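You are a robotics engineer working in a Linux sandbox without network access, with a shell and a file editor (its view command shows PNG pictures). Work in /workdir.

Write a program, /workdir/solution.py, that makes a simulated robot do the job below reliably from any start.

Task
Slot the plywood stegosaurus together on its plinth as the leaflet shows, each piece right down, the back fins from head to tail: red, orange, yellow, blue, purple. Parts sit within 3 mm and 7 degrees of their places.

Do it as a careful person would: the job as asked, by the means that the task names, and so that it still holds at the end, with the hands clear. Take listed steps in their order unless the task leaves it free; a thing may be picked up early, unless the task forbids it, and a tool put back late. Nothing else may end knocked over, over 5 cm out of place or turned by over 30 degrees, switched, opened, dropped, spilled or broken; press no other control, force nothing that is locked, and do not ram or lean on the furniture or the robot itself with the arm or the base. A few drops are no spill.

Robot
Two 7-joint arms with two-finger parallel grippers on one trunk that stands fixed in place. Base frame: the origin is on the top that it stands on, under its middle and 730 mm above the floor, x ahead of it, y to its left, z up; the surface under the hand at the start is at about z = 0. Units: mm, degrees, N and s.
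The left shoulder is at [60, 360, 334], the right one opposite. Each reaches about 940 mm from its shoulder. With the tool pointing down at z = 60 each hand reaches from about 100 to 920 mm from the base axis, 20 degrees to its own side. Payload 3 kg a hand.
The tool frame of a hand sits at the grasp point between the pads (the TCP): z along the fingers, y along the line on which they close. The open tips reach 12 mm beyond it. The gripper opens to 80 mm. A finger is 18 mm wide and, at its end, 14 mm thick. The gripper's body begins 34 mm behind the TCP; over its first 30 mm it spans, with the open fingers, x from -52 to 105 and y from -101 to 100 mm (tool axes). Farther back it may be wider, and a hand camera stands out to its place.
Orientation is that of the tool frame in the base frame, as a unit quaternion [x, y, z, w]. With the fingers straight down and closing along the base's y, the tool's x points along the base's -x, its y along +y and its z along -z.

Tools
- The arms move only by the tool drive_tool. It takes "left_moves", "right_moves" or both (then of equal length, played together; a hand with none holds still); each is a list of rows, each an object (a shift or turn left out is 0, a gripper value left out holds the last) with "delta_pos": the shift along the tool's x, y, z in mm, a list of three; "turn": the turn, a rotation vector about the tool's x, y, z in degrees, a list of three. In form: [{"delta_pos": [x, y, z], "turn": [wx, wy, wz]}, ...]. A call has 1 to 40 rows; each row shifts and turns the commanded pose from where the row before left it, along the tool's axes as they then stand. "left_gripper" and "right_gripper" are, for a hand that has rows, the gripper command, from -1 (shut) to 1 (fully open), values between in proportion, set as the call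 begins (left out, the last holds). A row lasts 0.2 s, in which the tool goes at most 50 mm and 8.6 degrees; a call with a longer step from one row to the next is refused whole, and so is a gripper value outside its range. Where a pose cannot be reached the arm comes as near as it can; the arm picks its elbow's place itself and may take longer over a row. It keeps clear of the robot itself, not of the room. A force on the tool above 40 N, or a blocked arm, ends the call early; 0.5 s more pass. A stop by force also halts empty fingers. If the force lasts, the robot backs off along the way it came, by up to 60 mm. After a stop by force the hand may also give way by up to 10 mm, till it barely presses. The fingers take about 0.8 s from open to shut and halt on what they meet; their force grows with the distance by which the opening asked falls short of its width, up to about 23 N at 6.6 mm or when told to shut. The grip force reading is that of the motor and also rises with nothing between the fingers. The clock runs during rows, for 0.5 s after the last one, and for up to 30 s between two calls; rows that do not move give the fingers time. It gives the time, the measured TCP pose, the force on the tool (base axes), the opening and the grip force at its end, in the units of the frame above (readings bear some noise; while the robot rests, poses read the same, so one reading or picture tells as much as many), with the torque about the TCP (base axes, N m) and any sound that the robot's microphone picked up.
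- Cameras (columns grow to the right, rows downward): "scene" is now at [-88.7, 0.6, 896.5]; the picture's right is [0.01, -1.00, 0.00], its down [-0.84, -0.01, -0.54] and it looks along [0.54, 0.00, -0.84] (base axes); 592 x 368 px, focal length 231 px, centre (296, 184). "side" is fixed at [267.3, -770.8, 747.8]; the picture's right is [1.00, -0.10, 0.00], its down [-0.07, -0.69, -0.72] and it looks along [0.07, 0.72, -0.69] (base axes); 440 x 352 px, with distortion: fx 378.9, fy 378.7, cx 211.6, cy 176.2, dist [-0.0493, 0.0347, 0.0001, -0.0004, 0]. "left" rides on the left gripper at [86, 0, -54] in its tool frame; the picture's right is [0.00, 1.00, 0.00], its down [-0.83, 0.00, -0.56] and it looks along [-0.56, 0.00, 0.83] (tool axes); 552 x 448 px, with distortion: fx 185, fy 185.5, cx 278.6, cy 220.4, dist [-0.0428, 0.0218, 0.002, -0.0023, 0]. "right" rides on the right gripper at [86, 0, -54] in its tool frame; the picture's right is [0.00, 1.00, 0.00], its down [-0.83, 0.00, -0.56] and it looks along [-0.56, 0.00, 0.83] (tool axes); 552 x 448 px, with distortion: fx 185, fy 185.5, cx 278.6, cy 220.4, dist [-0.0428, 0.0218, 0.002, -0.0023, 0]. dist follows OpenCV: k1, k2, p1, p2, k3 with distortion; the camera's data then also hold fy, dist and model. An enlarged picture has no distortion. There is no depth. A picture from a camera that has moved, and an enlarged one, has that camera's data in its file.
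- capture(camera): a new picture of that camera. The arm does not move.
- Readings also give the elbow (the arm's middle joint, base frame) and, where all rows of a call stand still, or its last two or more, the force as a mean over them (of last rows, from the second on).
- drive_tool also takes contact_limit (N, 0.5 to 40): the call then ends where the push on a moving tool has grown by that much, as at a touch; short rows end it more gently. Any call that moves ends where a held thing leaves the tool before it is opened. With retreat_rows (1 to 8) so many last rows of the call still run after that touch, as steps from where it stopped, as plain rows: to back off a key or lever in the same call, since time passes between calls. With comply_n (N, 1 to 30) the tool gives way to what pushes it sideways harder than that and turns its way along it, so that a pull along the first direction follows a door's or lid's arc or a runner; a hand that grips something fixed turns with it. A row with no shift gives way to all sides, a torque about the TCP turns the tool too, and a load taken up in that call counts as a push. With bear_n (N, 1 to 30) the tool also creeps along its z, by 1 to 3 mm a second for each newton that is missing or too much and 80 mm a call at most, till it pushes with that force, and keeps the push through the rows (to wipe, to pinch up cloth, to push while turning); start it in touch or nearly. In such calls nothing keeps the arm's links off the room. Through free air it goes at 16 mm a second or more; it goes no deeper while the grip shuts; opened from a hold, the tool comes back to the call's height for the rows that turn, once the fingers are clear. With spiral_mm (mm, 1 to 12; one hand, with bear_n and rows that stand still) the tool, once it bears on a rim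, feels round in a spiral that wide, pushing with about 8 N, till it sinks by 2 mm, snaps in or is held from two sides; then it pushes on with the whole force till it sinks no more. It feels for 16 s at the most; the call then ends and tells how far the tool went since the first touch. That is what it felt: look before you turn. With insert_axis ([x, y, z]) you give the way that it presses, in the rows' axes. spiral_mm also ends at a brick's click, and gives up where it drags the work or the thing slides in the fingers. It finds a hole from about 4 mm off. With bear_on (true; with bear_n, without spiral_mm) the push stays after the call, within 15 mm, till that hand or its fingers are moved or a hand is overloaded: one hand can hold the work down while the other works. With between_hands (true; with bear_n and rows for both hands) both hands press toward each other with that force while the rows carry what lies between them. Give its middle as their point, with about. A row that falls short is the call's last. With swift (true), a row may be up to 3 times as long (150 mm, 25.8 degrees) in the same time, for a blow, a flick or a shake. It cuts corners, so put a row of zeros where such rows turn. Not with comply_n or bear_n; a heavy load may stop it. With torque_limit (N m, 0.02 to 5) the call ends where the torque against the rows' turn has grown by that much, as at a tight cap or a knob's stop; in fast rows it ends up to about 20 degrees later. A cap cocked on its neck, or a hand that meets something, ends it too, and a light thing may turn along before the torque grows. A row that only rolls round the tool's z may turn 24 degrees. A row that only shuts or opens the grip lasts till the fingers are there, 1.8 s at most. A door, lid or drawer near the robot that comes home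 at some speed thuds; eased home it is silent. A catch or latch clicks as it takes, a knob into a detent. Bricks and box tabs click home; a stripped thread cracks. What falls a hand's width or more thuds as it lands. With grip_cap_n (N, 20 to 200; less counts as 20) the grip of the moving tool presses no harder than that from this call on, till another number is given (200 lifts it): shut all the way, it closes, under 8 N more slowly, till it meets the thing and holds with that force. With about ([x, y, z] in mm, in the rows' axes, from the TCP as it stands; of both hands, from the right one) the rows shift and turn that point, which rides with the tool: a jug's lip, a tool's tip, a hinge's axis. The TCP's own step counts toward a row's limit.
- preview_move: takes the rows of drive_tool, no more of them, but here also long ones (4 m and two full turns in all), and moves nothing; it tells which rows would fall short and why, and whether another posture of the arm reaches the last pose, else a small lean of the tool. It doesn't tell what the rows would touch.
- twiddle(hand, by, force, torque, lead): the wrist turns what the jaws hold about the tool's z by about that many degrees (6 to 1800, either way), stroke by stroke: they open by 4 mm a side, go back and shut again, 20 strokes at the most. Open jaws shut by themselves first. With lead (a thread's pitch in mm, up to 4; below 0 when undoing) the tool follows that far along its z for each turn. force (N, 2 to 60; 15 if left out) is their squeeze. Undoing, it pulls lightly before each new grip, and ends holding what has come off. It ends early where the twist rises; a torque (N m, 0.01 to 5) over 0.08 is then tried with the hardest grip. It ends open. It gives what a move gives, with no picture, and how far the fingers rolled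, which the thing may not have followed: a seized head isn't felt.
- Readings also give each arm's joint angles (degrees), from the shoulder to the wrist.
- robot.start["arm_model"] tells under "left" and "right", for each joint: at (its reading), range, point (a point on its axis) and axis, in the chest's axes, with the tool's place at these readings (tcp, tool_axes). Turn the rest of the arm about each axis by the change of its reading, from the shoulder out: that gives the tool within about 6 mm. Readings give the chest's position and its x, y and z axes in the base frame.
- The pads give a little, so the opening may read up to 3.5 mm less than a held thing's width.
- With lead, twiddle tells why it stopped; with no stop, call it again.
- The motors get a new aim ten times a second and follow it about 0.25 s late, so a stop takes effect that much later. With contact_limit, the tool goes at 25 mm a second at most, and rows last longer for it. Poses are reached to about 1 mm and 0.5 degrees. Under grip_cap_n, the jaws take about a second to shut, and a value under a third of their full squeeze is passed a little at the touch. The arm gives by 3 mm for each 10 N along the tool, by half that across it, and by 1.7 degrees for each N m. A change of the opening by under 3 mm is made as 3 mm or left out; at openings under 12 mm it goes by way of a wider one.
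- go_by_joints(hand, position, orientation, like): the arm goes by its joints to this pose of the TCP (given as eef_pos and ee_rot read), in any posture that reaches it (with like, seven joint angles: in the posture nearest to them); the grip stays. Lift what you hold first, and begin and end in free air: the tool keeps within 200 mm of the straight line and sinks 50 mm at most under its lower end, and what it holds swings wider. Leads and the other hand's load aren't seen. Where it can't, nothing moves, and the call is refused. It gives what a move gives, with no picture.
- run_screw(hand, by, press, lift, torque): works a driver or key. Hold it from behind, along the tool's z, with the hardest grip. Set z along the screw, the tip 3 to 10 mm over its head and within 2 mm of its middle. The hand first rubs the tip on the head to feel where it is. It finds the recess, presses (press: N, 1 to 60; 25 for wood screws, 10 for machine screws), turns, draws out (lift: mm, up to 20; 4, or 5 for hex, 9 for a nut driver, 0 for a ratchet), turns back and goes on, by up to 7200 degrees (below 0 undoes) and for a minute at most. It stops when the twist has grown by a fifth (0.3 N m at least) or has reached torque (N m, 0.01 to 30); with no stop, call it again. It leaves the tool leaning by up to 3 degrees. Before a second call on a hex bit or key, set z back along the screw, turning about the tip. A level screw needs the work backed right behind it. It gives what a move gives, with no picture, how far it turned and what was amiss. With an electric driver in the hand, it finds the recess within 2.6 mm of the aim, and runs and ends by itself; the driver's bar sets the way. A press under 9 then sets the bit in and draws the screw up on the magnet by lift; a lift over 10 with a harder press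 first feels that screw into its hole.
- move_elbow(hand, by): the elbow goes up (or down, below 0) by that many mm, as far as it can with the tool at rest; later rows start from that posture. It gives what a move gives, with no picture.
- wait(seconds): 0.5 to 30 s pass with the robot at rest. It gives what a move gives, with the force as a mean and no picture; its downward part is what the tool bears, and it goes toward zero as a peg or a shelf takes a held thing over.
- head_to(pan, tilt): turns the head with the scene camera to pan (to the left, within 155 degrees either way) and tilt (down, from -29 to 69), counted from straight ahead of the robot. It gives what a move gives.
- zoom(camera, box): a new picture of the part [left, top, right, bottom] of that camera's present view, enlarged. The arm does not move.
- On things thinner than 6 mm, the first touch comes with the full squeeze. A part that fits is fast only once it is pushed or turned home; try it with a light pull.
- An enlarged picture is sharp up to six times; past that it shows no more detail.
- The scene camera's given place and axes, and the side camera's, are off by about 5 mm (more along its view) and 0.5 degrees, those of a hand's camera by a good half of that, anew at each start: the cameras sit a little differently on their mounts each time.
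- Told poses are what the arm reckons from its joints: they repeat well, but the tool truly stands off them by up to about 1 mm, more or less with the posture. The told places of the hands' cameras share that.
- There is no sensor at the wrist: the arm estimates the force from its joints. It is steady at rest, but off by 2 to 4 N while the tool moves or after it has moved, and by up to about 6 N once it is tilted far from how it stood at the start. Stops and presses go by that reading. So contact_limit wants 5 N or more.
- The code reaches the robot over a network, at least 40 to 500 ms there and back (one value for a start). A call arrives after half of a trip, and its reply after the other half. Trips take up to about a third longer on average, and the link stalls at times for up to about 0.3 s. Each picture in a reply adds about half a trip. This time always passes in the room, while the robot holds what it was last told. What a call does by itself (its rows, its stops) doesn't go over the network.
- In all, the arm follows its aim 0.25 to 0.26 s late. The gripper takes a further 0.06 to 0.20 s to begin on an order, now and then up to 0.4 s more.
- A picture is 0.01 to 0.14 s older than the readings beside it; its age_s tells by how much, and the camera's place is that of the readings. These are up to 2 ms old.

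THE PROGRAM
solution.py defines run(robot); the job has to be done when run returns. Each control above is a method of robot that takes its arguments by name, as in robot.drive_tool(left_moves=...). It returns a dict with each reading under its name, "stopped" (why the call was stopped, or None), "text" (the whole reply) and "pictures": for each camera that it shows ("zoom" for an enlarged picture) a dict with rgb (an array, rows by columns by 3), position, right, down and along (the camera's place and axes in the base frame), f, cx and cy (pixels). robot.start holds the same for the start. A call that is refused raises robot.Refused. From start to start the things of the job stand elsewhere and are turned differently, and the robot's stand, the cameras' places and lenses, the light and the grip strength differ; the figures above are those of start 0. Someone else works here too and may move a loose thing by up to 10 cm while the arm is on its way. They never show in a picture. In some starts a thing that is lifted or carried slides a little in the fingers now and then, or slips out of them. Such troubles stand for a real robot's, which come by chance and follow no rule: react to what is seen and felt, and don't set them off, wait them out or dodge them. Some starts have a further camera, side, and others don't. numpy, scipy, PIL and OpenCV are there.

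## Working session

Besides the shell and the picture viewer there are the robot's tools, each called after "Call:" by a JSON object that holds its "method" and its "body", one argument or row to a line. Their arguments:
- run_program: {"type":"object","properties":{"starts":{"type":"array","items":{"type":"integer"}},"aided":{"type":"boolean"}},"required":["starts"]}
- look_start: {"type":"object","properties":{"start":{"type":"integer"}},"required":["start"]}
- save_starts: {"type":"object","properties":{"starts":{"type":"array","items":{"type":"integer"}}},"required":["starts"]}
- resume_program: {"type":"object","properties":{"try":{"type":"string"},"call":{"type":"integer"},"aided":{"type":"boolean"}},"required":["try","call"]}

Start 0 reads:
clock: 0.0
left_eef_pos: [660.8, 37.2, 313.2]
left_ee_rot: [0.0, 1.0, 0.0, 0.0]
left_wrist_force: [0.0, 0.0, 0.0]
left_ft_torque: [0.0, 0.0, 0.0]
left_finger_gap: 79.9
left_gripper_force: 0.2
left_joint angles: [29.2, 24.7, -1.2, 87.2, 0.6, 68.1, 27.9]
left_elbow: [241.1, 260.0, 586.9]
right_eef_pos: [540.0, -364.6, 292.8]
right_ee_rot: [0.0, 1.0, 0.0, 0.0]
right_wrist_force: [0.0, 0.0, 0.0]
right_ft_torque: [0.0, 0.0, 0.0]
right_finger_gap: 79.9
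right_gripper_force: 0.1
right_joint angles: [-0.5, -8.8, -0.1, 134.9, 0.0, 54.0, -0.5]
right_elbow: [93.0, -360.1, 659.0]
chest position: [-0.0, 0.0, 334.0]
chest axes: [[1.0, 0.0, 0.0], [0.0, 1.0, 0.0], [0.0, 0.0, 1.0]]
head pan, tilt: [0.4, 57.5]
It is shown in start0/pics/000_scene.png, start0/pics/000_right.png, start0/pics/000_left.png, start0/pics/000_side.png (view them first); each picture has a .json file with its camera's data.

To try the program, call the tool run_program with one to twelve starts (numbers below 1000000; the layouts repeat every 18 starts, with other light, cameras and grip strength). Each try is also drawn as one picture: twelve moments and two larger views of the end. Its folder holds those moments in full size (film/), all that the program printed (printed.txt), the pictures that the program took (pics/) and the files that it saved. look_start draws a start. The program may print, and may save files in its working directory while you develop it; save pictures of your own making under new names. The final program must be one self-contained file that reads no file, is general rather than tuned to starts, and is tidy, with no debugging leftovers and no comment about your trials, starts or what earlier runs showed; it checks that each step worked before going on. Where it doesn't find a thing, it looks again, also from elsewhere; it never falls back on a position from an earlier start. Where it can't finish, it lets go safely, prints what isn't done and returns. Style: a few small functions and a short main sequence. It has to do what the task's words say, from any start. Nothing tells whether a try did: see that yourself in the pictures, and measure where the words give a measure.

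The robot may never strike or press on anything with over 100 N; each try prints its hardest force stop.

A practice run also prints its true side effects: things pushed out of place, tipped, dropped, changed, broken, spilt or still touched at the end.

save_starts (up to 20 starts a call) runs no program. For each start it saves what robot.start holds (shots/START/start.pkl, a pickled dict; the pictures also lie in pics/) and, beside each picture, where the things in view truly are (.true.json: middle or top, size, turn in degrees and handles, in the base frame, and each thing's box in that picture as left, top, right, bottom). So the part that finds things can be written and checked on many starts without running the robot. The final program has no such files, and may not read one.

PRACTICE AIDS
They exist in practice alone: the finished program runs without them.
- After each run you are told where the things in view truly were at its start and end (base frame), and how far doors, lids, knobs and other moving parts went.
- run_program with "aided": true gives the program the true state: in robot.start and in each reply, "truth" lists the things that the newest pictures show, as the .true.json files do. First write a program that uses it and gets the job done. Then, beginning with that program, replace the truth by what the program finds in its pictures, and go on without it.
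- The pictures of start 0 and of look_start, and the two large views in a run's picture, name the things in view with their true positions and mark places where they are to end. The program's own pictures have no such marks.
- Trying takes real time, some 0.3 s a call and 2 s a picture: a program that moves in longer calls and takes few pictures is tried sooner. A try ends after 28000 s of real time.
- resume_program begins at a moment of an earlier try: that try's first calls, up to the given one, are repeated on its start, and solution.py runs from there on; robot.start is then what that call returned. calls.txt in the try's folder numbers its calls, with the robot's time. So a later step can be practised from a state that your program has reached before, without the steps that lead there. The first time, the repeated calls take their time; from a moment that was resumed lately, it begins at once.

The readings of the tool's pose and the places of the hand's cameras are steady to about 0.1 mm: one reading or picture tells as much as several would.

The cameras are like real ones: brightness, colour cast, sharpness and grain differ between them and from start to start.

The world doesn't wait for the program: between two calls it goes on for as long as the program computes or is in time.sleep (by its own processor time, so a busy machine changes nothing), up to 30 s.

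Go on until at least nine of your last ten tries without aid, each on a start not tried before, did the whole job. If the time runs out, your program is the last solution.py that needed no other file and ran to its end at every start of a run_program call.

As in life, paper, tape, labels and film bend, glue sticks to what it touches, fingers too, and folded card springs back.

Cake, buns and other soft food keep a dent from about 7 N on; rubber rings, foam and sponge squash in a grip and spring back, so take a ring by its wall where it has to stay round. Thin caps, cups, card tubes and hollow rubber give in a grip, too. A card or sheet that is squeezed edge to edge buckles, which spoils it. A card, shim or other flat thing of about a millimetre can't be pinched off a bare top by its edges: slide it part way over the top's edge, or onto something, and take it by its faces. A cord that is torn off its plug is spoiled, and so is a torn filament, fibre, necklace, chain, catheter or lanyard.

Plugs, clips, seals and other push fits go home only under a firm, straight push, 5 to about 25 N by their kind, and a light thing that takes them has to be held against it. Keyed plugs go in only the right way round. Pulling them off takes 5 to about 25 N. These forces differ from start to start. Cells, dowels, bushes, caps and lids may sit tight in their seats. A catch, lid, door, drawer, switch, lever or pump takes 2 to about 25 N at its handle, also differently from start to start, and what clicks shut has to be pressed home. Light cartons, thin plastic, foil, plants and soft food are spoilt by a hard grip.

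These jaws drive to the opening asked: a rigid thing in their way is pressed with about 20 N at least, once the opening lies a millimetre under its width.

```bash
cd /workdir; ls -laR . | head -50; nproc; free -g; python3 -V; python3 -c "import cv2, scipy, numpy; print(cv2.__version__, scipy.__version__, numpy.__version__)"
```

```text
.:
total 16
drwxr-xr-x  4 agent agent 4096 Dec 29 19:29 .
drwxr-xr-x 22 root  root  4096 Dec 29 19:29 ..
drwxr-xr-x  2 agent agent 4096 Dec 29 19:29 pics
drwxr-xr-x  3 agent agent 4096 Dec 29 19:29 start0

./pics:
total 8
drwxr-xr-x 2 agent agent 4096 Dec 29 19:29 .
drwxr-xr-x 4 agent agent 4096 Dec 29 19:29 ..

./start0:
total 12
drwxr-xr-x 3 agent agent 4096 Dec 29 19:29 .
drwxr-xr-x 4 agent agent 4096 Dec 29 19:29 ..
drwxr-xr-x 2 agent agent 4096 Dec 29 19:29 pics

./start0/pics:
total 1116
drwxr-xr-x 2 agent agent   4096 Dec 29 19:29 .
drwxr-xr-x 3 agent agent   4096 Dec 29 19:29 ..
-rw-r--r-- 1 agent agent    270 Jan  1  1970 000_left.json
-rw-r--r-- 1 agent agent 269363 Jan  1  1970 000_left.png
-rw-r--r-- 1 agent agent    272 Jan  1  1970 000_right.json
-rw-r--r-- 1 agent agent 309977 Jan  1  1970 000_right.png
-rw-r--r-- 1 agent agent    189 Jan  1  1970 000_scene.json
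-rw-r--r-- 1 agent agent 309782 Jan  1  1970 000_scene.png
-rw-r--r-- 1 agent agent    275 Jan  1  1970 000_side.json
-rw-r--r-- 1 agent agent 221556 Jan  1  1970 000_side.png
2
               total        used        free      shared  buff/cache   available
Mem:               3           0           3           0           0           3
Swap:              0           0           0
Python 3.13.15
4.12.0 1.16.1 2.3.5
```

View /workdir/start0/pics/000_scene.png

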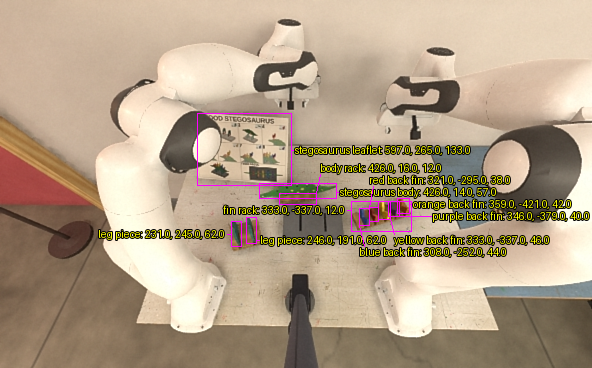

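View /workdir/start0/pics/000_right.png

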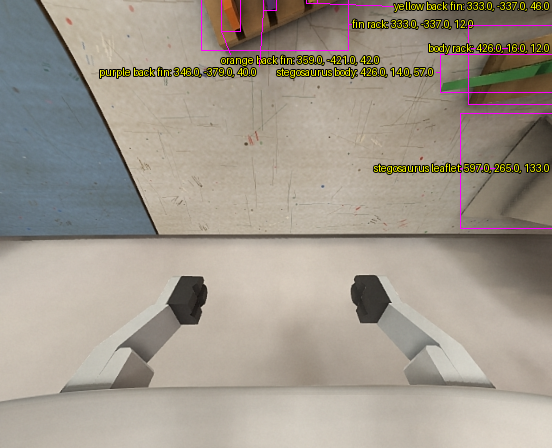

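View /workdir/start0/pics/000_left.png

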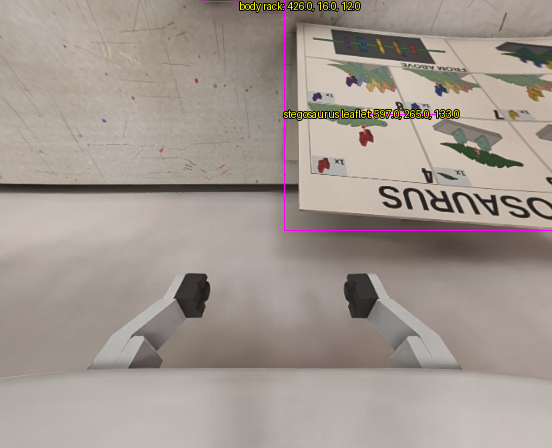

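View /workdir/start0/pics/000_side.png

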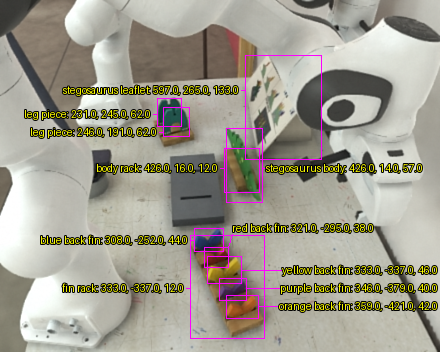

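Call:
{"method": "save_starts", "body": {
  "starts": [0,1,2,3,4,5,6,7,8,9,10,11,12,13,14,15,16,17]
}}

```text
shots/0: start.pkl, pics/000_scene.true.json, pics/000_right.true.json, pics/000_left.true.json, pics/000_side.true.json
shots/1: start.pkl, pics/000_scene.true.json, pics/000_right.true.json, pics/000_left.true.json, pics/000_side.true.json
shots/2: start.pkl, pics/000_scene.true.json, pics/000_right.true.json, pics/000_left.true.json, pics/000_side.true.json
shots/3: start.pkl, pics/000_scene.true.json, pics/000_right.true.json, pics/000_left.true.json, pics/000_side.true.json
shots/4: start.pkl, pics/000_scene.true.json, pics/000_right.true.json, pics/000_left.true.json, pics/000_side.true.json
shots/5: start.pkl, pics/000_scene.true.json, pics/000_right.true.json, pics/000_left.true.json, pics/000_side.true.json
shots/6: start.pkl, pics/000_scene.true.json, pics/000_right.true.json, pics/000_left.true.json, pics/000_side.true.json
shots/7: start.pkl, pics/000_scene.true.json, pics/000_right.true.json, pics/000_left.true.json, pics/000_side.true.json
shots/8: start.pkl, pics/000_scene.true.json, pics/000_right.true.json, pics/000_left.true.json, pics/000_side.true.json
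shots/9: start.pkl, pics/000_scene.true.json, pics/000_right.true.json, pics/000_left.true.json, pics/000_side.true.json
shots/10: start.pkl, pics/000_scene.true.json, pics/000_right.true.json, pics/000_left.true.json, pics/000_side.true.json
shots/11: start.pkl, pics/000_scene.true.json, pics/000_right.true.json, pics/000_left.true.json, pics/000_side.true.json
shots/12: start.pkl, pics/000_scene.true.json, pics/000_right.true.json, pics/000_left.true.json, pics/000_side.true.json
shots/13: start.pkl, pics/000_scene.true.json, pics/000_right.true.json, pics/000_left.true.json, pics/000_side.true.json
shots/14: start.pkl, pics/000_scene.true.json, pics/000_right.true.json, pics/000_left.true.json, pics/000_side.true.json
shots/15: start.pkl, pics/000_scene.true.json, pics/000_right.true.json, pics/000_left.true.json, pics/000_side.true.json
shots/16: start.pkl, pics/000_scene.true.json, pics/000_right.true.json, pics/000_left.true.json, pics/000_side.true.json
shots/17: start.pkl, pics/000_scene.true.json, pics/000_right.true.json, pics/000_left.true.json, pics/000_side.true.json
```

```bash
cd /workdir; cat start0/pics/*.json; echo; ls -R shots | head -40
```

```text
{"position": [574.4, 35.7, 368.8], "right": [0.0002, 1.0, -0.0009], "down": [0.8278, 0.0003, 0.5611], "along": [0.5611, -0.0009, -0.8278], "f": 185.0, "cx": 278.6, "cy": 220.4, "fy": 185.5, "dist": [-0.0428, 0.0218, 0.002, -0.0023, 0], "model": "radial", "age_s": 0.045}{"position": [452.5, -364.4, 347.1], "right": [0.0011, 1.0, -0.0007], "down": [0.8278, -0.0005, 0.5609], "along": [0.5609, -0.0011, -0.8278], "f": 185.0, "cx": 278.6, "cy": 220.4, "fy": 185.5, "dist": [-0.0428, 0.0218, 0.002, -0.0023, 0], "model": "radial", "age_s": 0.03}{"position": [-88.7, 0.6, 896.5], "right": [0.0075, -1.0, 0.0], "down":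 [-0.8437, -0.0064, -0.5367], "along": [0.5367, 0.004, -0.8438], "f": 231.2, "cx": 296.0, "cy": 184.0, "age_s": 0.031}{"position": [267.3, -770.8, 747.8], "right": [0.9951, -0.0989, 0.0], "down": [-0.0684, -0.6881, -0.7224], "along": [0.0714, 0.7188, -0.6915], "f": 378.9, "cx": 211.6, "cy": 176.2, "fy": 378.7, "dist": [-0.0493, 0.0347, 0.0001, -0.0004, 0], "model": "radial", "age_s": 0.112}
shots:
0
1
10
11
12
13
14
15
16
17
2
3
4
5
6
7
8
9

shots/0:
pics
start.pkl

shots/0/pics:
000_left.json
000_left.png
000_left.true.json
000_right.json
000_right.png
000_right.true.json
000_scene.json
000_scene.png
000_scene.true.json
000_side.json
000_side.png
000_side.true.json

shots/1:
pics
```

```bash
cd /workdir; cat shots/0/pics/000_scene.true.json; echo; python3 -c "
import pickle
d=pickle.load(open('shots/0/start.pkl','rb'))
for k,v in d.items():
    if k=='pictures':
        for c,p in v.items(): print(c,{a:(b.shape if hasattr(b,'shape') else b) for a,b in p.items()})
    else: print(k,repr(v))
"
```

```text
{"time_s": 0.0, "things": [{"name": "leg piece", "centre": [231.0, 245.0, 62.0], "size": [80.0, 9.0, 99.0], "yaw": 16.0, "tilt": 0, "foot_top_z": [12.0, 111.0], "box": [231, 221, 241, 246]}, {"name": "leg piece", "centre": [246.0, 191.0, 62.0], "size": [80.0, 9.0, 99.0], "yaw": 16.0, "tilt": 0, "foot_top_z": [12.0, 111.0], "box": [246, 217, 256, 243]}, {"name": "stegosaurus body", "centre": [426.0, 14.0, 57.0], "size": [335.0, 9.0, 90.0], "yaw": -83.0, "tilt": 0, "foot_top_z": [12.0, 102.0], "box": [259, 183, 336, 198]}, {"name": "red back fin", "centre": [321.0, -295.0, 38.0], "size": [53.0, 9.0, 51.0], "yaw": 17.0, "tilt": 0, "foot_top_z": [12.0, 63.0], "box": [369, 207, 378, 221]}, {"name": "orange back fin", "centre": [359.0, -421.0, 42.0], "size": [65.0, 9.0, 60.0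], "yaw": 17.0, "tilt": 0, "foot_top_z": [12.0, 72.0], "box": [397, 198, 409, 213]}, {"name": "yellow back fin", "centre": [333.0, -337.0, 46.0], "size": [76.0, 9.0, 68.0], "yaw": 17.0, "tilt": 0, "foot_top_z": [12.0, 80.0], "box": [378, 201, 390, 219]}, {"name": "blue back fin", "centre": [308.0, -252.0, 44.0], "size": [71.0, 9.0, 64.0], "yaw": 17.0, "tilt": 0, "foot_top_z": [12.0, 76.0], "box": [359, 208, 369, 225]}, {"name": "purple back fin", "centre": [346.0, -379.0, 40.0], "size": [58.0, 9.0, 55.0], "yaw": 17.0, "tilt": 0, "foot_top_z": [12.0, 67.0], "box": [388, 201, 399, 216]}, {"name": "stegosaurus leaflet", "centre": [597.0, 265.0, 133.0], "size": [420.0, 193.0, 265.0], "yaw": -94.0, "tilt": 0, "foot_top_z": [0.0, 265.0], "box": [197, 113, 291, 185]}, {"name": "fin rack", "centre": [333.0, -337.0, 12.0], "size": [236.0, 70.0, 24.0], "yaw": -73.0, "tilt": 0, "foot_top_z": [0.0, 24.0], "box": [351, 201, 411, 231]}, {"name": "body rack", "centre": [426.0, 16.0, 12.0], "size": [60.0, 160.0, 24.0], "yaw": 7.0, "tilt": 0, "foot_top_z": [0.0, 24.0], "box": [279, 193, 316, 204]}]}
stopped None
text 'clock: 0.0\nleft_eef_pos: [660.8, 37.2, 313.2]\nleft_ee_rot: [0.0, 1.0, 0.0, 0.0]\nleft_wrist_force: [0.0, 0.0, 0.0]\nleft_ft_torque: [0.0, 0.0, 0.0]\nleft_finger_gap: 79.9\nleft_gripper_force: 0.2\nleft_joint angles: [29.2, 24.7, -1.2, 87.2, 0.6, 68.1, 27.9]\nleft_elbow: [241.1, 260.0, 586.9]\nright_eef_pos: [540.0, -364.6, 292.8]\nright_ee_rot: [0.0, 1.0, 0.0, 0.0]\nright_wrist_force: [0.0, 0.0, 0.0]\nright_ft_torque: [0.0, 0.0, 0.0]\nright_finger_gap: 79.9\nright_gripper_force: 0.1\nright_joint angles: [-0.5, -8.8, -0.1, 134.9, 0.0, 54.0, -0.5]\nright_elbow: [93.0, -360.1, 659.0]\nchest position: [-0.0, 0.0, 334.0]\nchest axes: [[1.0, 0.0, 0.0], [0.0, 1.0, 0.0], [0.0, 0.0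, 1.0]]\nhead pan, tilt: [0.4, 57.5]'
clock 0.0
left_eef_pos [660.8, 37.2, 313.2]
left_ee_rot [0.0, 1.0, 0.0, 0.0]
left_wrist_force [0.0, 0.0, 0.0]
left_ft_torque [0.0, 0.0, 0.0]
left_finger_gap 79.9
left_gripper_force 0.2
left_joint angles [29.2, 24.7, -1.2, 87.2, 0.6, 68.1, 27.9]
left_elbow [241.1, 260.0, 586.9]
right_eef_pos [540.0, -364.6, 292.8]
right_ee_rot [0.0, 1.0, 0.0, 0.0]
right_wrist_force [0.0, 0.0, 0.0]
right_ft_torque [0.0, 0.0, 0.0]
right_finger_gap 79.9
right_gripper_force 0.1
right_joint angles [-0.5, -8.8, -0.1, 134.9, 0.0, 54.0, -0.5]
right_elbow [93.0, -360.1, 659.0]
chest position [-0.0, 0.0, 334.0]
chest axes [[1.0, 0.0, 0.0], [0.0, 1.0, 0.0], [0.0, 0.0, 1.0]]
head pan, tilt [0.4, 57.5]
scene {'position': (3,), 'right': (3,), 'down': (3,), 'along': (3,), 'f': 231.2, 'cx': 296.0, 'cy': 184.0, 'age_s': 0.031, 'rgb': (368, 592, 3)}
right {'position': (3,), 'right': (3,), 'down': (3,), 'along': (3,), 'f': 185.0, 'cx': 278.6, 'cy': 220.4, 'fy': 185.5, 'dist': (5,), 'model': 'radial', 'age_s': 0.03, 'rgb': (448, 552, 3)}
left {'position': (3,), 'right': (3,), 'down': (3,), 'along': (3,), 'f': 185.0, 'cx': 278.6, 'cy': 220.4, 'fy': 185.5, 'dist': (5,), 'model': 'radial', 'age_s': 0.045, 'rgb': (448, 552, 3)}
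side {'position': (3,), 'right': (3,), 'down': (3,), 'along': (3,), 'f': 378.9, 'cx': 211.6, 'cy': 176.2, 'fy': 378.7, 'dist': (5,), 'model': 'radial', 'age_s': 0.112, 'rgb': (352, 440, 3)}
arm_model {'left': {'at': [29.23, 24.68, -1.21, 87.22, 0.56, 68.07, 27.92], 'range': [[-164.0, 164.0], [-99.0, 99.0], [-164.0, 164.0], [6.0, 174.0], [-164.0, 164.0], [-33.0, 179.0], [-209.0, 119.0]], 'point': [[60.0, 360.0, 0.0], [60.0, 360.0, 0.0], [175.2, 295.6, 287.2], [241.4, 260.5, 252.7], [583.0, 78.5, 186.1], [583.0, 78.5, 186.1], [660.8, 37.3, 79.2]], 'axis': [[0.0, 0.0, -1.0], [0.4883, 0.8727, 0.0], [-0.3644, 0.2039, -0.9086], [0.4714, 0.8819, 0.0088], [-0.8198, 0.4345, 0.3729], [0.4682, 0.8836, -0.0003], [-0.0004, 0.0005, 1.0]], 'slides': [False, False, False, False, False, False, False], 'tcp': [660.9, 37.2, -20.9], 'tool_axes': [[-1.0, 0.0, -0.0004], [0.0, 1.0, -0.0005], [0.0004, -0.0005, -1.0]]}, 'right': {'at': [-0.46, -8.83, -0.07, 134.85, -0.03, 54.0, -0.46], 'range': [[-164.0, 164.0], [-99.0, 99.0], [-164.0, 164.0], [6.0, 174.0], [-164.0, 164.0], [-33.0, 179.0], [-209.0, 119.0]], 'point': [[60.0, -360.0, 0.0], [60.0, -360.0, 0.0], [11.5, -359.6, 312.3], [93.0, -360.4, 325.0], [452.1, -363.7, 165.8], [452.1, -363.7, 165.8], [540.1, -364.5, 58.8]], 'axis': [[0.0, 0.0, 1.0], [0.0081, 1.0, 0.0], [-0.1534, 0.0012, 0.9882], [0.0092, 1.0, 0.0002], [0.8087, -0.0074, -0.5881], [0.009, 1.0, -0.0002], [-0.0003, -0.0002, -1.0]], 'slides': [False, False, False, False, False, False, False], 'tcp': [540.0, -364.5, -41.2], 'tool_axes': [[-1.0, 0.0009, 0.0003], [0.0009, 1.0, -0.0002], [-0.0003, -0.0002, -1.0]]}}
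```

```bash
cd /workdir; python3 -c "
import cv2,numpy as np
ims=[cv2.imread(f'shots/{i}/pics/000_scene.png') for i in range(18)]
print([i.shape for i in ims])
for k in range(2):
    cv2.imwrite(f'pics/all{k}.png',np.vstack([np.hstack(ims[9*k+3*r:9*k+3*r+3]) for r in range(3)]))
"
```

```text
[(368, 592, 3), (368, 592, 3), (368, 592, 3), (368, 592, 3), (368, 592, 3), (368, 592, 3), (368, 592, 3), (368, 592, 3), (368, 592, 3), (368, 592, 3), (368, 592, 3), (368, 592, 3), (368, 592, 3), (368, 592, 3), (368, 592, 3), (368, 592, 3), (368, 592, 3), (368, 592, 3)]
```

View /workdir/pics/all0.png

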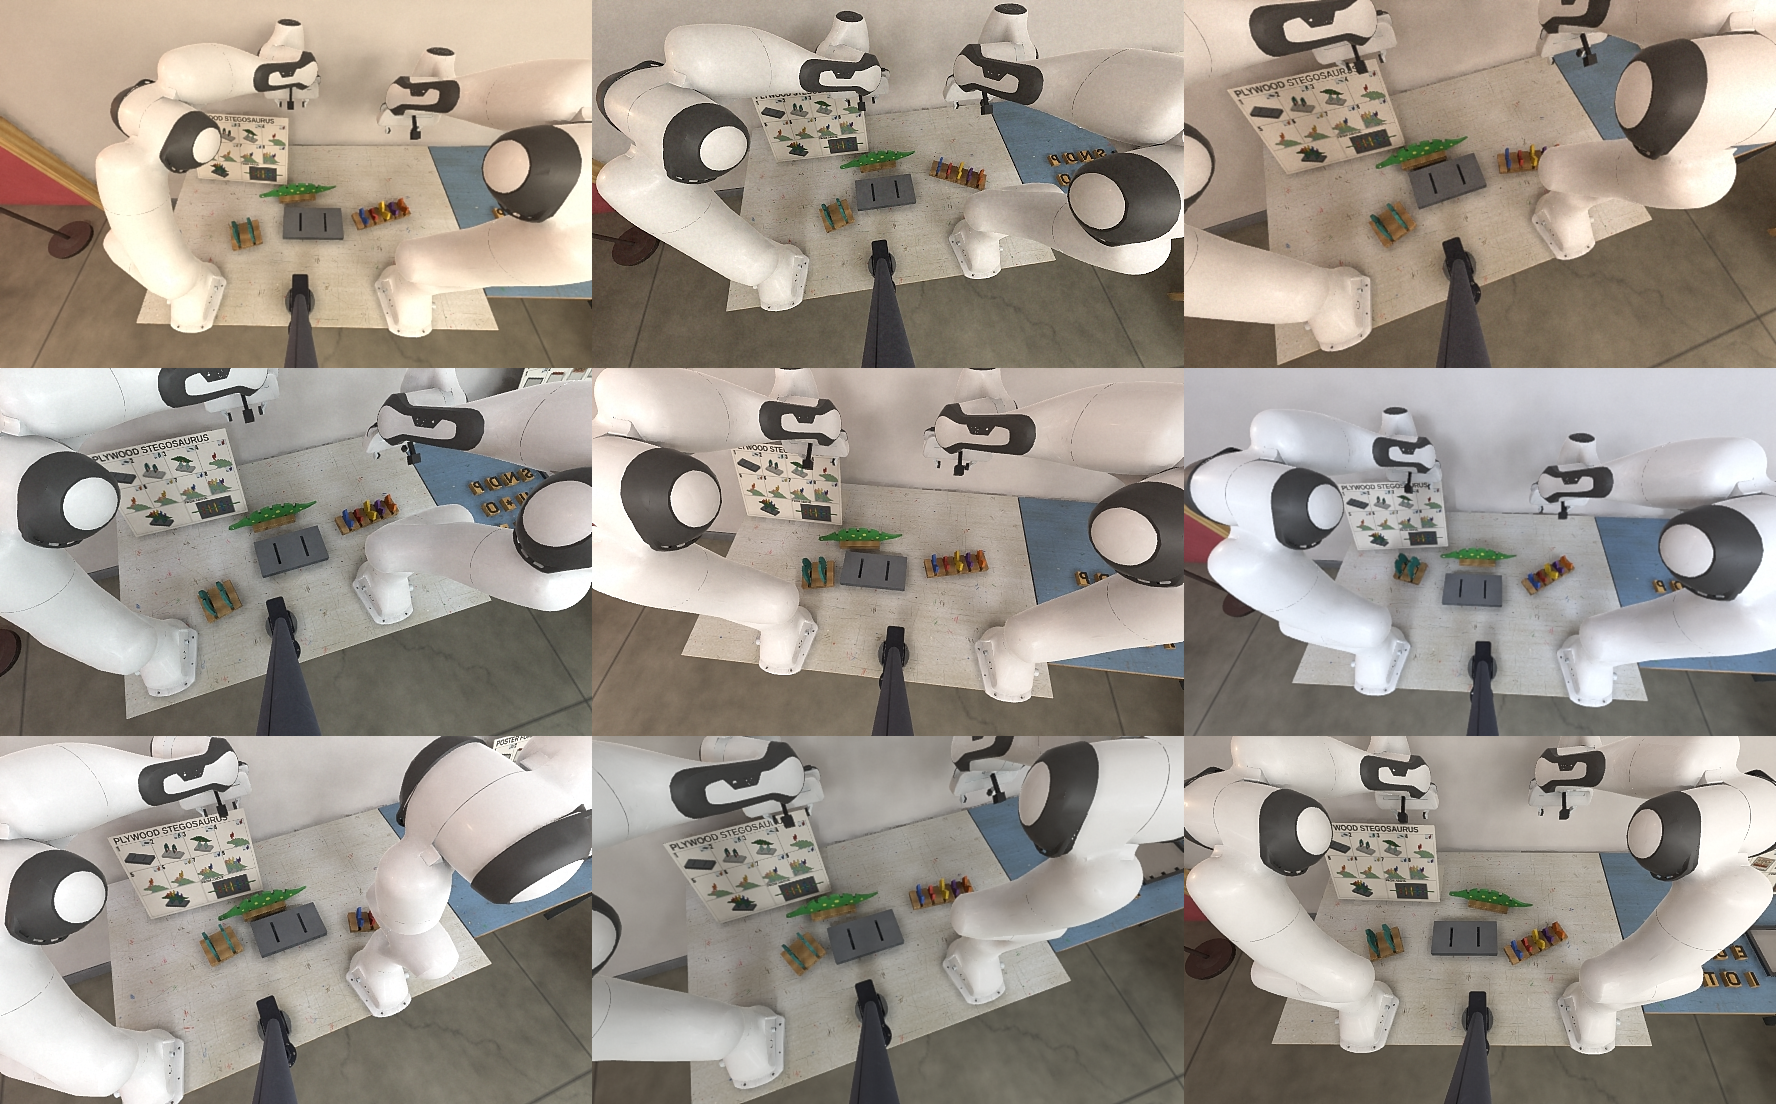

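View /workdir/pics/all1.png

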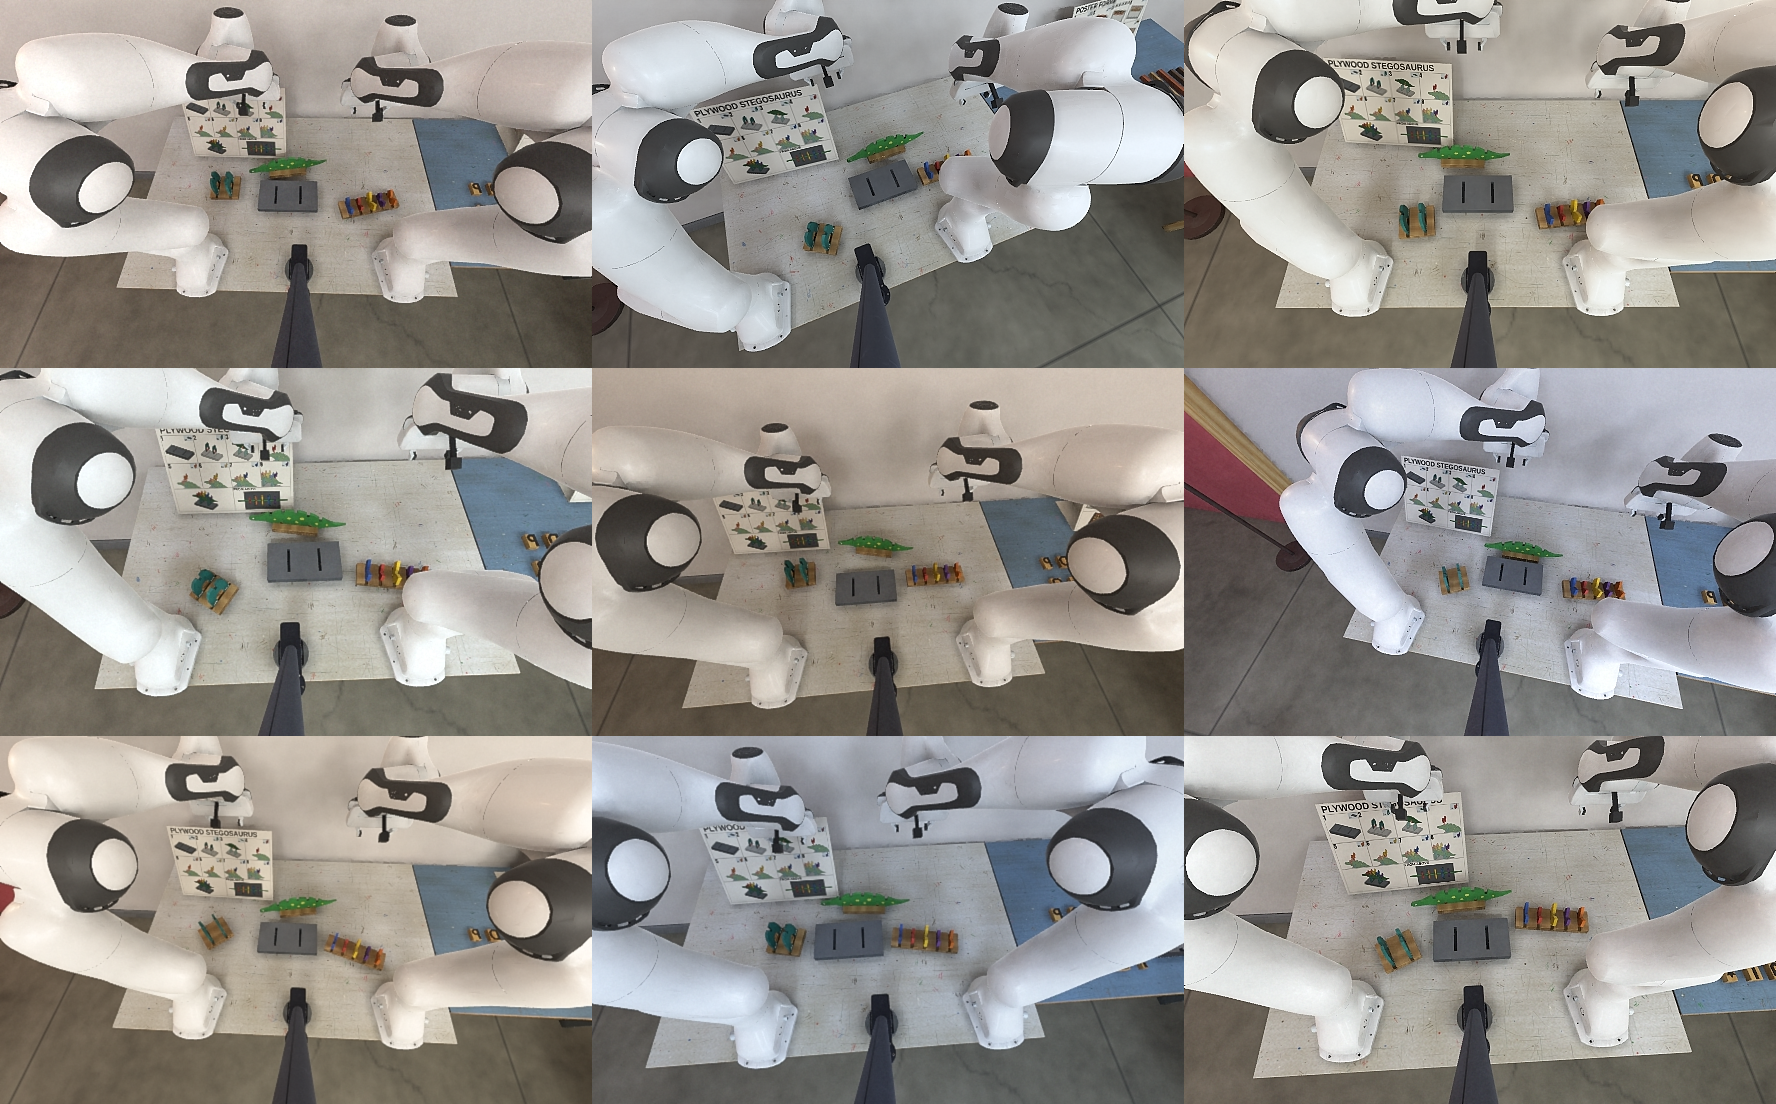

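```bash
cd /workdir; python3 -c "
import json,glob,pickle
for i in range(18):
    T={}
    for f in glob.glob(f'shots/{i}/pics/*.true.json'):
        for t in json.load(open(f))['things']:
            T[(t['name'],tuple(t['centre']))]=t
    d=pickle.load(open(f'shots/{i}/start.pkl','rb'))
    print(i,d['left_eef_pos'],d['right_eef_pos'],d['head pan, tilt'],d['chest position'],d['pictures']['scene']['position'],d['pictures']['scene']['f'],d['pictures']['left']['f'])
    print('   ','; '.join(f\"{k[0].replace('stegosaurus ','').replace(' back fin','')} {[int(x) for x in t['centre'][:2]]} {int(t['yaw'])}\" + (f\" {t['size']}\" if i<0 else '') for k,t in sorted(T.items())))
    print('   ',set((k[0][:6],tuple(t['size'])) for k,t in T.items()) if i in(1,2) else '')
"
```

```text
0 [660.8, 37.2, 313.2] [540.0, -364.6, 292.8] [0.4, 57.5] [-0.0, 0.0, 334.0] [-8.870e+01  6.000e-01  8.965e+02] 231.2 185.0
    blue [308, -252] 17; body rack [426, 16] 7; fin rack [333, -337] -73; leg piece [231, 245] 16; leg piece [246, 191] 16; orange [359, -421] 17; purple [346, -379] 17; red [321, -295] 17; body [426, 14] -83; leaflet [597, 265] -94; yellow [333, -337] 17
    
1 [539.7, 0.1, 283.1] [430.5, -357.6, 329.4] [-7.7, 63.7] [0.1, 0.0, 333.8] [-96.3  -8.6 888.6] 229.7 185.0
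    blue [366, -297] -26; body rack [436, -35] 3; fin rack [327, -376] -116; leg piece [209, 182] 16; leg piece [224, 128] 16; orange [288, -455] -26; purple [308, -415] -26; red [347, -336] -26; slate plinth [290, -50] -90; body [436, -38] -87; leaflet [607, 206] -90; yellow [327, -376] -26
    {('purple', (58.0, 9.0, 55.0)), ('stegos', (335.0, 9.0, 90.0)), ('stegos', (420.0, 193.0, 265.0)), ('slate ', (240.0, 130.0, 30.0)), ('orange', (65.0, 9.0, 60.0)), ('fin ra', (236.0, 70.0, 24.0)), ('blue b', (71.0, 9.0, 64.0)), ('leg pi', (80.0, 9.0, 99.0)), ('body r', (60.0, 160.0, 24.0)), ('yellow', (76.0, 9.0, 68.0)), ('red ba', (53.0, 9.0, 51.0))}
2 [562.6, 67.1, 322.7] [423.2, -481.7, 294.3] [-20.0, 67.0] [0.0, 0.1, 334.1] [-104.   -20.4  885.7] 273.3 185.0
    blue [284, -269] -13; body rack [411, 5] -1; fin rack [263, -354] -103; leg piece [194, 189] 19; leg piece [212, 136] 19; orange [243, -440] -13; purple [253, -397] -13; red [274, -312] -13; slate plinth [290, -50] -90; body [411, 2] -91; leaflet [591, 256] -93; yellow [263, -354] -13
    {('purple', (58.0, 9.0, 55.0)), ('stegos', (335.0, 9.0, 90.0)), ('stegos', (420.0, 193.0, 265.0)), ('slate ', (240.0, 130.0, 30.0)), ('orange', (65.0, 9.0, 60.0)), ('fin ra', (236.0, 70.0, 24.0)), ('blue b', (71.0, 9.0, 64.0)), ('leg pi', (80.0, 9.0, 99.0)), ('body r', (60.0, 160.0, 24.0)), ('yellow', (76.0, 9.0, 68.0)), ('red ba', (53.0, 9.0, 51.0))}
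3 [556.3, -62.7, 339.3] [367.1, -457.0, 262.2] [-16.5, 68.0] [-0.1, -0.1, 333.9] [-104.2  -16.6  884.6] 265.3 185.0
    blue [288, -328] 6; body rack [385, -71] 1; fin rack [297, -415] -84; leg piece [131, 203] 12; leg piece [144, 148] 12; orange [306, -503] 6; purple [302, -459] 6; red [293, -371] 6; body [385, -74] -89; leaflet [552, 217] -92; yellow [297, -415] 6
    
4 [541.3, 297.8, 303.7] [542.3, -132.8, 322.8] [5.8, 60.9] [0.0, -0.0, 334.0] [-93.1   6.9 892.4] 251.8 185.0
    blue [327, -123] 13; body rack [417, 175] 6; fin rack [347, -209] -77; leg piece [248, 336] 11; leg piece [259, 281] 11; leg rack [254, 309] -79; orange [367, -295] 13; purple [357, -252] 13; red [337, -166] 13; slate plinth [290, 100] -90; body [417, 173] -84; leaflet [591, 472] -91; yellow [347, -209] 13
    
5 [607.7, 279.2, 278.0] [528.3, -247.5, 258.3] [2.7, 57.5] [0.0, -0.1, 334.0] [-88.7   3.4 896.6] 228.5 185.0
    blue [325, -197] 33; body rack [439, 39] 0; fin rack [373, -271] -57; leg piece [362, 300] -13; leg piece [374, 354] -13; leg rack [368, 327] -103; orange [421, -345] 33; purple [397, -308] 33; red [349, -234] 33; body [439, 36] -90; leaflet [585, 399] -85; yellow [373, -271] 33
    
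6 [598.9, -53.9, 314.9] [68.7, -779.4, 336.0] [-21.4, 62.7] [-0.1, -0.1, 334.0] [-99.3 -23.7 890.4] 273.6 185.0
    blue [229, -391] -18; body rack [409, -94] 0; leg piece [309, 113] 10; leg piece [319, 58] 10; leg rack [314, 86] -80; letter o type block [240, -930] -90; letter t type block [140, -1005] -90; orange [176, -559] -18; purple [189, -517] -18; red [216, -433] -18; slate plinth [290, -150] -90; star type block [140, -930] -90; star type block [240, -1005] -90; body [409, -97] -90; leaflet [594, 84] -93; yellow [203, -475] -18
    
7 [516.5, 53.1, 339.0] [477.8, -508.0, 281.0] [-18.8, 65.6] [-0.0, 0.1, 334.0] [-101.9  -19.9  887.1] 266.9 185.0
    blue [318, -280] -5; body rack [382, 31] -4; fin rack [310, -368] -95; leg piece [235, 192] 26; leg piece [259, 141] 26; leg rack [247, 166] -64; orange [302, -456] -5; purple [306, -412] -5; red [314, -324] -5; slate plinth [240, -50] -90; body [382, 28] -94; leaflet [555, 227] -89; yellow [310, -368] -5
    
8 [651.8, 237.0, 269.9] [646.9, -263.4, 288.3] [0.3, 62.0] [-0.2, 0.0, 334.1] [-9.400e+01  3.000e-01  8.911e+02] 256.6 185.0
    blue [233, -136] 26; body rack [447, -42] -12; leg piece [257, 372] 21; leg piece [277, 320] 21; orange [311, -294] 26; purple [291, -254] 26; red [252, -175] 26; body [446, -44] -102; leaflet [558, 365] -92; yellow [272, -215] 26
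    
9 [487.9, 171.4, 321.9] [480.4, -221.8, 310.1] [1.4, 63.0] [0.3, -0.0, 334.0] [-94.6   1.6 888.8] 233.3 185.0
    blue [239, -191] 13; body rack [419, 59] 8; fin rack [259, -276] -77; leg piece [325, 344] 1; leg piece [326, 288] 1; leg rack [325, 316] -89; orange [279, -362] 13; purple [269, -319] 13; red [249, -233] 13; slate plinth [290, 50] -90; body [419, 57] -82; leaflet [581, 277] -91; yellow [259, -276] 13
    
10 [584.4, -65.8, 305.6] [368.5, -513.1, 262.7] [-21.0, 65.0] [-0.1, -0.1, 334.1] [-102.   -22.3  887.8] 249.8 185.0
    blue [265, -329] -2; body rack [431, -213] 1; fin rack [263, -417] -92; leg piece [154, 98] -30; leg piece [181, 146] -30; orange [260, -505] -2; purple [261, -461] -2; red [264, -373] -2; slate plinth [290, -150] -90; body [431, -216] -89; leaflet [580, 179] -95; yellow [263, -417] -2
    
11 [609.0, 39.0, 352.3] [513.0, -412.6, 262.0] [-0.7, 64.1] [0.1, 0.1, 334.0] [-9.670e+01 -8.000e-01  8.888e+02] 272.8 185.0
    blue [203, -230] 6; body rack [431, 55] -2; fin rack [213, -317] -84; leg piece [186, 231] 7; leg piece [192, 175] 7; orange [223, -405] 6; purple [218, -361] 6; red [208, -274] 6; body [431, 53] -92; leaflet [596, 297] -94; yellow [213, -317] 6
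    
12 [556.8, 51.3, 250.9] [441.5, -376.9, 327.5] [-1.7, 64.0] [-0.1, 0.1, 333.9] [-96.6  -1.9 888.8] 288.2 185.0
    blue [239, -248] -8; body rack [433, -27] -9; fin rack [226, -335] -98; leg piece [181, 214] -33; leg piece [211, 261] -33; orange [214, -422] -8; purple [220, -379] -8; red [233, -292] -8; slate plinth [290, -50] -90; body [432, -30] -99; leaflet [595, 187] -90; yellow [226, -335] -8
    
13 [540.7, 243.9, 258.3] [487.7, -286.5, 321.4] [-4.4, 58.6] [-0.1, -0.0, 334.1] [-90.2  -5.3 895.1] 233.9 185.0
    blue [318, -149] 0; body rack [473, 6] -12; fin rack [319, -237] -90; leg piece [364, 347] 6; leg piece [370, 291] 6; leg rack [367, 319] -84; orange [319, -325] 0; purple [319, -281] 0; red [318, -193] 0; slate plinth [290, 50] -90; body [472, 4] -102; leaflet [594, 416] -91; yellow [319, -237] 0
    
14 [577.0, 28.7, 350.8] [487.4, -462.2, 268.8] [10.6, 61.4] [-0.1, -0.1, 333.9] [-94.4  12.3 891.9] 223.6 185.0
    blue [273, -289] 6; body rack [402, -73] -1; fin rack [283, -376] -84; leg piece [213, 215] 23; leg piece [235, 163] 23; orange [292, -464] 6; purple [288, -420] 6; red [278, -332] 6; slate plinth [290, -50] -90; body [402, -75] -91; leaflet [572, 282] -92; yellow [283, -376] 6
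    
15 [585.4, 272.6, 341.4] [536.7, -231.5, 350.6] [2.7, 61.4] [-0.1, -0.2, 334.2] [-93.4   3.1 891.8] 229.2 185.0
    blue [271, -138] -19; body rack [435, 16] 9; fin rack [243, -221] -109; leg piece [286, 377] 38; leg piece [321, 333] 38; leg rack [304, 355] -52; orange [214, -304] -19; purple [228, -263] -19; red [257, -180] -19; body [435, 14] -81; leaflet [584, 337] -92; yellow [243, -221] -19
    
16 [549.5, 265.3, 246.5] [533.7, -129.5, 295.3] [-4.2, 62.9] [-0.0, -0.1, 334.0] [-95.4  -4.8 890.1] 262.8 185.0
    blue [286, -83] -10; body rack [429, 42] -4; fin rack [271, -169] -100; leg piece [297, 296] -10; leg piece [307, 352] -10; leg rack [302, 324] -100; orange [255, -256] -10; purple [263, -213] -10; red [278, -126] -10; slate plinth [290, 100] -90; body [429, 39] -94; leaflet [575, 352] -89; yellow [271, -169] -10
    
17 [537.7, 155.9, 284.2] [536.9, -389.2, 250.2] [-3.3, 65.3] [-0.0, -0.1, 334.2] [-98.3  -3.6 887.4] 294.4 185.0
    blue [308, -179] -7; body rack [379, 30] 3; fin rack [297, -266] -97; leg piece [203, 256] 24; leg piece [226, 205] 24; leg rack [214, 230] -66; orange [286, -354] -7; purple [292, -310] -7; red [303, -223] -7; slate plinth [240, 0] -90; body [379, 28] -87; leaflet [543, 217] -86; yellow [297, -266] -7
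    
```

```bash
mkdir -p /workdir/dev; cd /workdir; cat > dev/base.py <<'EOF'
import numpy as np, cv2, pickle
from scipy.spatial.transform import Rotation as Rot

def down(yaw, tilt=0.0):
    return Rot.from_euler('z', yaw, degrees=True) * Rot.from_euler('y', 180 - tilt, degrees=True)

class Bot:
    def __init__(s, robot):
        s.r = robot; s.last = robot.start; s.n = 0
    def pose(s, h):
        return np.array(s.last[h+'_eef_pos'], float), Rot.from_quat(s.last[h+'_ee_rot'])
    def rows(s, h, way, step=45., turn=8.):
        p, R = s.pose(h); out = []
        for q, Q in way:
            q = np.array(q, float)
            rv = (R.inv()*Q).as_rotvec(degrees=True)
            n = max(1, int(np.ceil(max(np.linalg.norm(q-p)/step, np.linalg.norm(rv)/turn))))
            for i in range(n):
                Ri = R*Rot.from_rotvec(rv*i/n, degrees=True)
                out.append({'delta_pos': list(map(float, Ri.inv().apply((q-p)/n))), 'turn': list(map(float, rv/n))})
            p, R = q, Q
        return out
    def go(s, h, *way, grip=None, step=45., **kw):
        rows = s.rows(h, way, step)
        if grip is not None: kw[h+'_gripper'] = grip
        for i in range(0, len(rows), 40):
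            s.last = s.r.drive_tool(**{h+'_moves': rows[i:i+40]}, **kw)
            if s.last['stopped']: print('STOP', s.last['stopped']); break
        print(h, 'aim', np.round(way[-1][0],1), 'at', s.last[h+'_eef_pos'], 'F', s.last[h+'_wrist_force'], 'gap', s.last[h+'_finger_gap'], 'q', s.last[h+'_joint angles'], 't', s.last['clock'], list(s.last['pictures']))
        return s.last
    def save(s, name, pic):
        pickle.dump(pic, open(name+'.pkl', 'wb'))
    def zoom(s, cam, box, name=None):
        r = s.r.zoom(camera=cam, box=[float(b) for b in box]); p = r['pictures']['zoom']
        if name: s.save(name, p)
        return p
EOF
cat dev/base.py > solution.py; cat >> solution.py <<'EOF'

def run(robot):
    b = Bot(robot)
    print(robot.start['text'])
    r = b.go('left', ([500, 37, 400], down(0)), ([350, 500, 400], down(0)))
    print(r['text'])
    r = robot.capture(camera='scene'); print(r['text'])
    p = b.zoom('scene', [190,105,300,190], 'leaflet')
    print({k:(v.shape if k=='rgb' else v) for k,v in p.items()})
    b.zoom('scene', [250,175,350,245], 'mid')
    b.zoom('scene', [340,185,420,240], 'fins')
    b.zoom('scene', [215,205,275,255], 'legs')
    b.go('left', ([380, 265, 330], down(0, 30)))
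    r = robot.capture(camera='left'); print(r['text'])
    p = b.zoom('left', [140,110,420,330], 'l1')
    print({k:(v.shape if k=='rgb' else v) for k,v in p.items()})
    b.go('left', ([380, 14, 200], down(0, 0)))
    r = robot.capture(camera='left')
    b.go('left', ([250, 14, 200], down(0, 0)))
    r = robot.capture(camera='left')
EOF
```

```text
(no output)
```

Call:
{"method": "run_program", "body": {
  "starts": [0],
  "aided": true
}}

```text
start 0: the program ran to its end; ended at 10 s after 13 calls; force stops 0; side effects: none; picture: runs/002_start0/film.png
truly, at the start (base frame, mm): leg piece middle [231.0, 245.0, 62.0], turned 16.0 degrees; leg piece middle [246.0, 191.0, 62.0], turned 16.0 degrees; stegosaurus body middle [426.0, 14.0, 57.0], turned -83.0 degrees; red back fin middle [321.0, -295.0, 38.0], turned 17.0 degrees; orange back fin middle [359.0, -421.0, 42.0], turned 17.0 degrees; yellow back fin middle [333.0, -337.0, 46.0], turned 17.0 degrees; blue back fin middle [308.0, -252.0, 44.0], turned 17.0 degrees; purple back fin middle [346.0, -379.0, 40.0], turned 17.0 degrees; stegosaurus leaflet middle [597.0, 265.0, 133.0], turned -94.0 degrees; fin rack middle [333.0, -337.0, 12.0], turned -73.0 degrees; body rack middle [426.0, 16.0, 12.0], turned 7.0 degrees
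truly, at the end (base frame, mm): leg piece middle [231.0, 245.0, 62.0], turned 16.0 degrees; leg piece middle [246.0, 191.0, 62.0], turned 16.0 degrees; stegosaurus body middle [426.0, 14.0, 57.0], turned -83.0 degrees; red back fin middle [321.0, -295.0, 38.0], turned 17.0 degrees; orange back fin middle [359.0, -421.0, 42.0], turned 17.0 degrees; yellow back fin middle [333.0, -337.0, 46.0], turned 17.0 degrees; blue back fin middle [308.0, -252.0, 44.0], turned 17.0 degrees; purple back fin middle [346.0, -379.0, 40.0], turned 17.0 degrees; slate plinth middle [290.0, -50.0, 15.0], turned -90.0 degrees; body rack middle [426.0, 16.0, 12.0], turned 7.0 degrees; leg rack middle [238.0, 218.0, 12.0], turned -74.0 degrees; fin rack middle [333.0, -337.0, 12.0], turned -73.0 degrees; stegosaurus leaflet middle [597.0, 265.0, 133.0], turned -94.0 degrees
_rot: [0.0, 1.0, 0.0, 0.0]
left_wrist_force: [0.0, 0.0, 0.0]
left_ft_torque: [0.0, 0.0, 0.0]
left_finger_gap: 79.9
left_gripper_force: 0.2
left_joint angles: [29.2, 24.7, -1.2, 87.2, 0.6, 68.1, 27.9]
left_elbow: [241.1, 260.0, 586.9]
right_eef_pos: [540.0, -364.6, 292.8]
right_ee_rot: [0.0, 1.0, 0.0, 0.0]
right_wrist_force: [0.0, 0.0, 0.0]
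right_ft_torque: [0.0, 0.0, 0.0]
right_finger_gap: 79.9
right_gripper_force: 0.1
right_joint angles: [-0.5, -8.8, -0.1, 134.9, 0.0, 54.0, -0.5]
right_elbow: [93.0, -360.1, 659.0]
chest position: [-0.0, 0.0, 334.0]
chest axes: [[1.0, 0.0, 0.0], [0.0, 1.0, 0.0], [0.0, 0.0, 1.0]]
head pan, tilt: [0.4, 57.5]
left aim [350 500 400] at [351.0, 500.8, 400.8] F [-0.5, -0.7, 1.8] gap 79.9 q [10.4, -49.9, -27.5, 146.4, -21.0, 80.7, -4.6] t 4.5 []
clock: 4.5
left_eef_pos: [351.0, 500.8, 400.8]
left_ee_rot: [0.0, 1.0, 0.0, 0.0]
left_wrist_force: [-0.5, -0.7, 1.8]
left_ft_torque: [0.07, -0.12, -0.06]
left_finger_gap: 79.9
left_gripper_force: 0.1
left_joint angles: [10.4, -49.9, -27.5, 146.4, -21.0, 80.7, -4.6]
left_elbow: [-125.0, 432.9, 593.9]
right_eef_pos: [540.0, -364.7, 292.7]
right_ee_rot: [0.0, 1.0, 0.0, 0.0]
right_wrist_force: [-0.4, 0.2, 0.1]
right_ft_torque: [0.01, -0.05, 0.1]
right_finger_gap: 79.9
right_gripper_force: 0.1
right_joint angles: [-0.5, -8.8, -0.1, 134.9, 0.0, 54.0, -0.5]
right_elbow: [93.0, -360.1, 659.0]
left joints allow a turn about the tool's z of: [240.0, -210.0]
chest position: [-0.0, 0.0, 334.0]
chest axes: [[1.0, 0.0001, 0.0], [-0.0001, 1.0, 0.0], [0.0, 0.0, 1.0]]
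head pan, tilt: [0.4, 57.5]
taken
{'position': array([-8.870e+01,  6.000e-01,  8.965e+02]), 'right': array([ 0.0075, -1.    ,  0.    ]), 'down': array([-0.8437, -0.0064, -0.5367]), 'along': array([ 0.5367,  0.004 , -0.8438]), 'f': 1000.8, 'cx': 516.8, 'cy': 342.0, 'age_s': 0.038, 'rgb': (368, 592, 3)}
left aim [380 265 330] at [379.4, 263.8, 329.4] F [2.0, -0.2, 1.5] gap 79.9 q [26.4, -57.0, -9.1, 173.6, -29.2, 37.6, 38.9] t 6.8 []
taken
{'position': array([277.8, 262.9, 334.7]), 'right': array([ 1.1e-03,  1.0e+00, -5.0e-04]), 'down': array([ 0.4368, -0.    ,  0.8995]), 'along': array([ 0.8995, -0.0011, -0.4368]), 'f': 356.2, 'cx': 271.3, 'cy': 226.6, 'age_s': 0.025, 'rgb': (449, 552, 3)}
left aim [380  14 200] at [380.2, 13.8, 200.1] F [1.7, 0.2, 2.6] gap 79.9 q [46.2, -1.2, 1.0, 141.9, -0.1, 39.2, 47.2] t 8.9 []
left aim [250  14 200] at [249.8, 14.5, 200.9] F [2.8, 0.4, 0.7] gap 79.9 q [55.3, -13.9, 6.3, 156.1, 2.5, 37.4, 59.4] t 10.3 []
```

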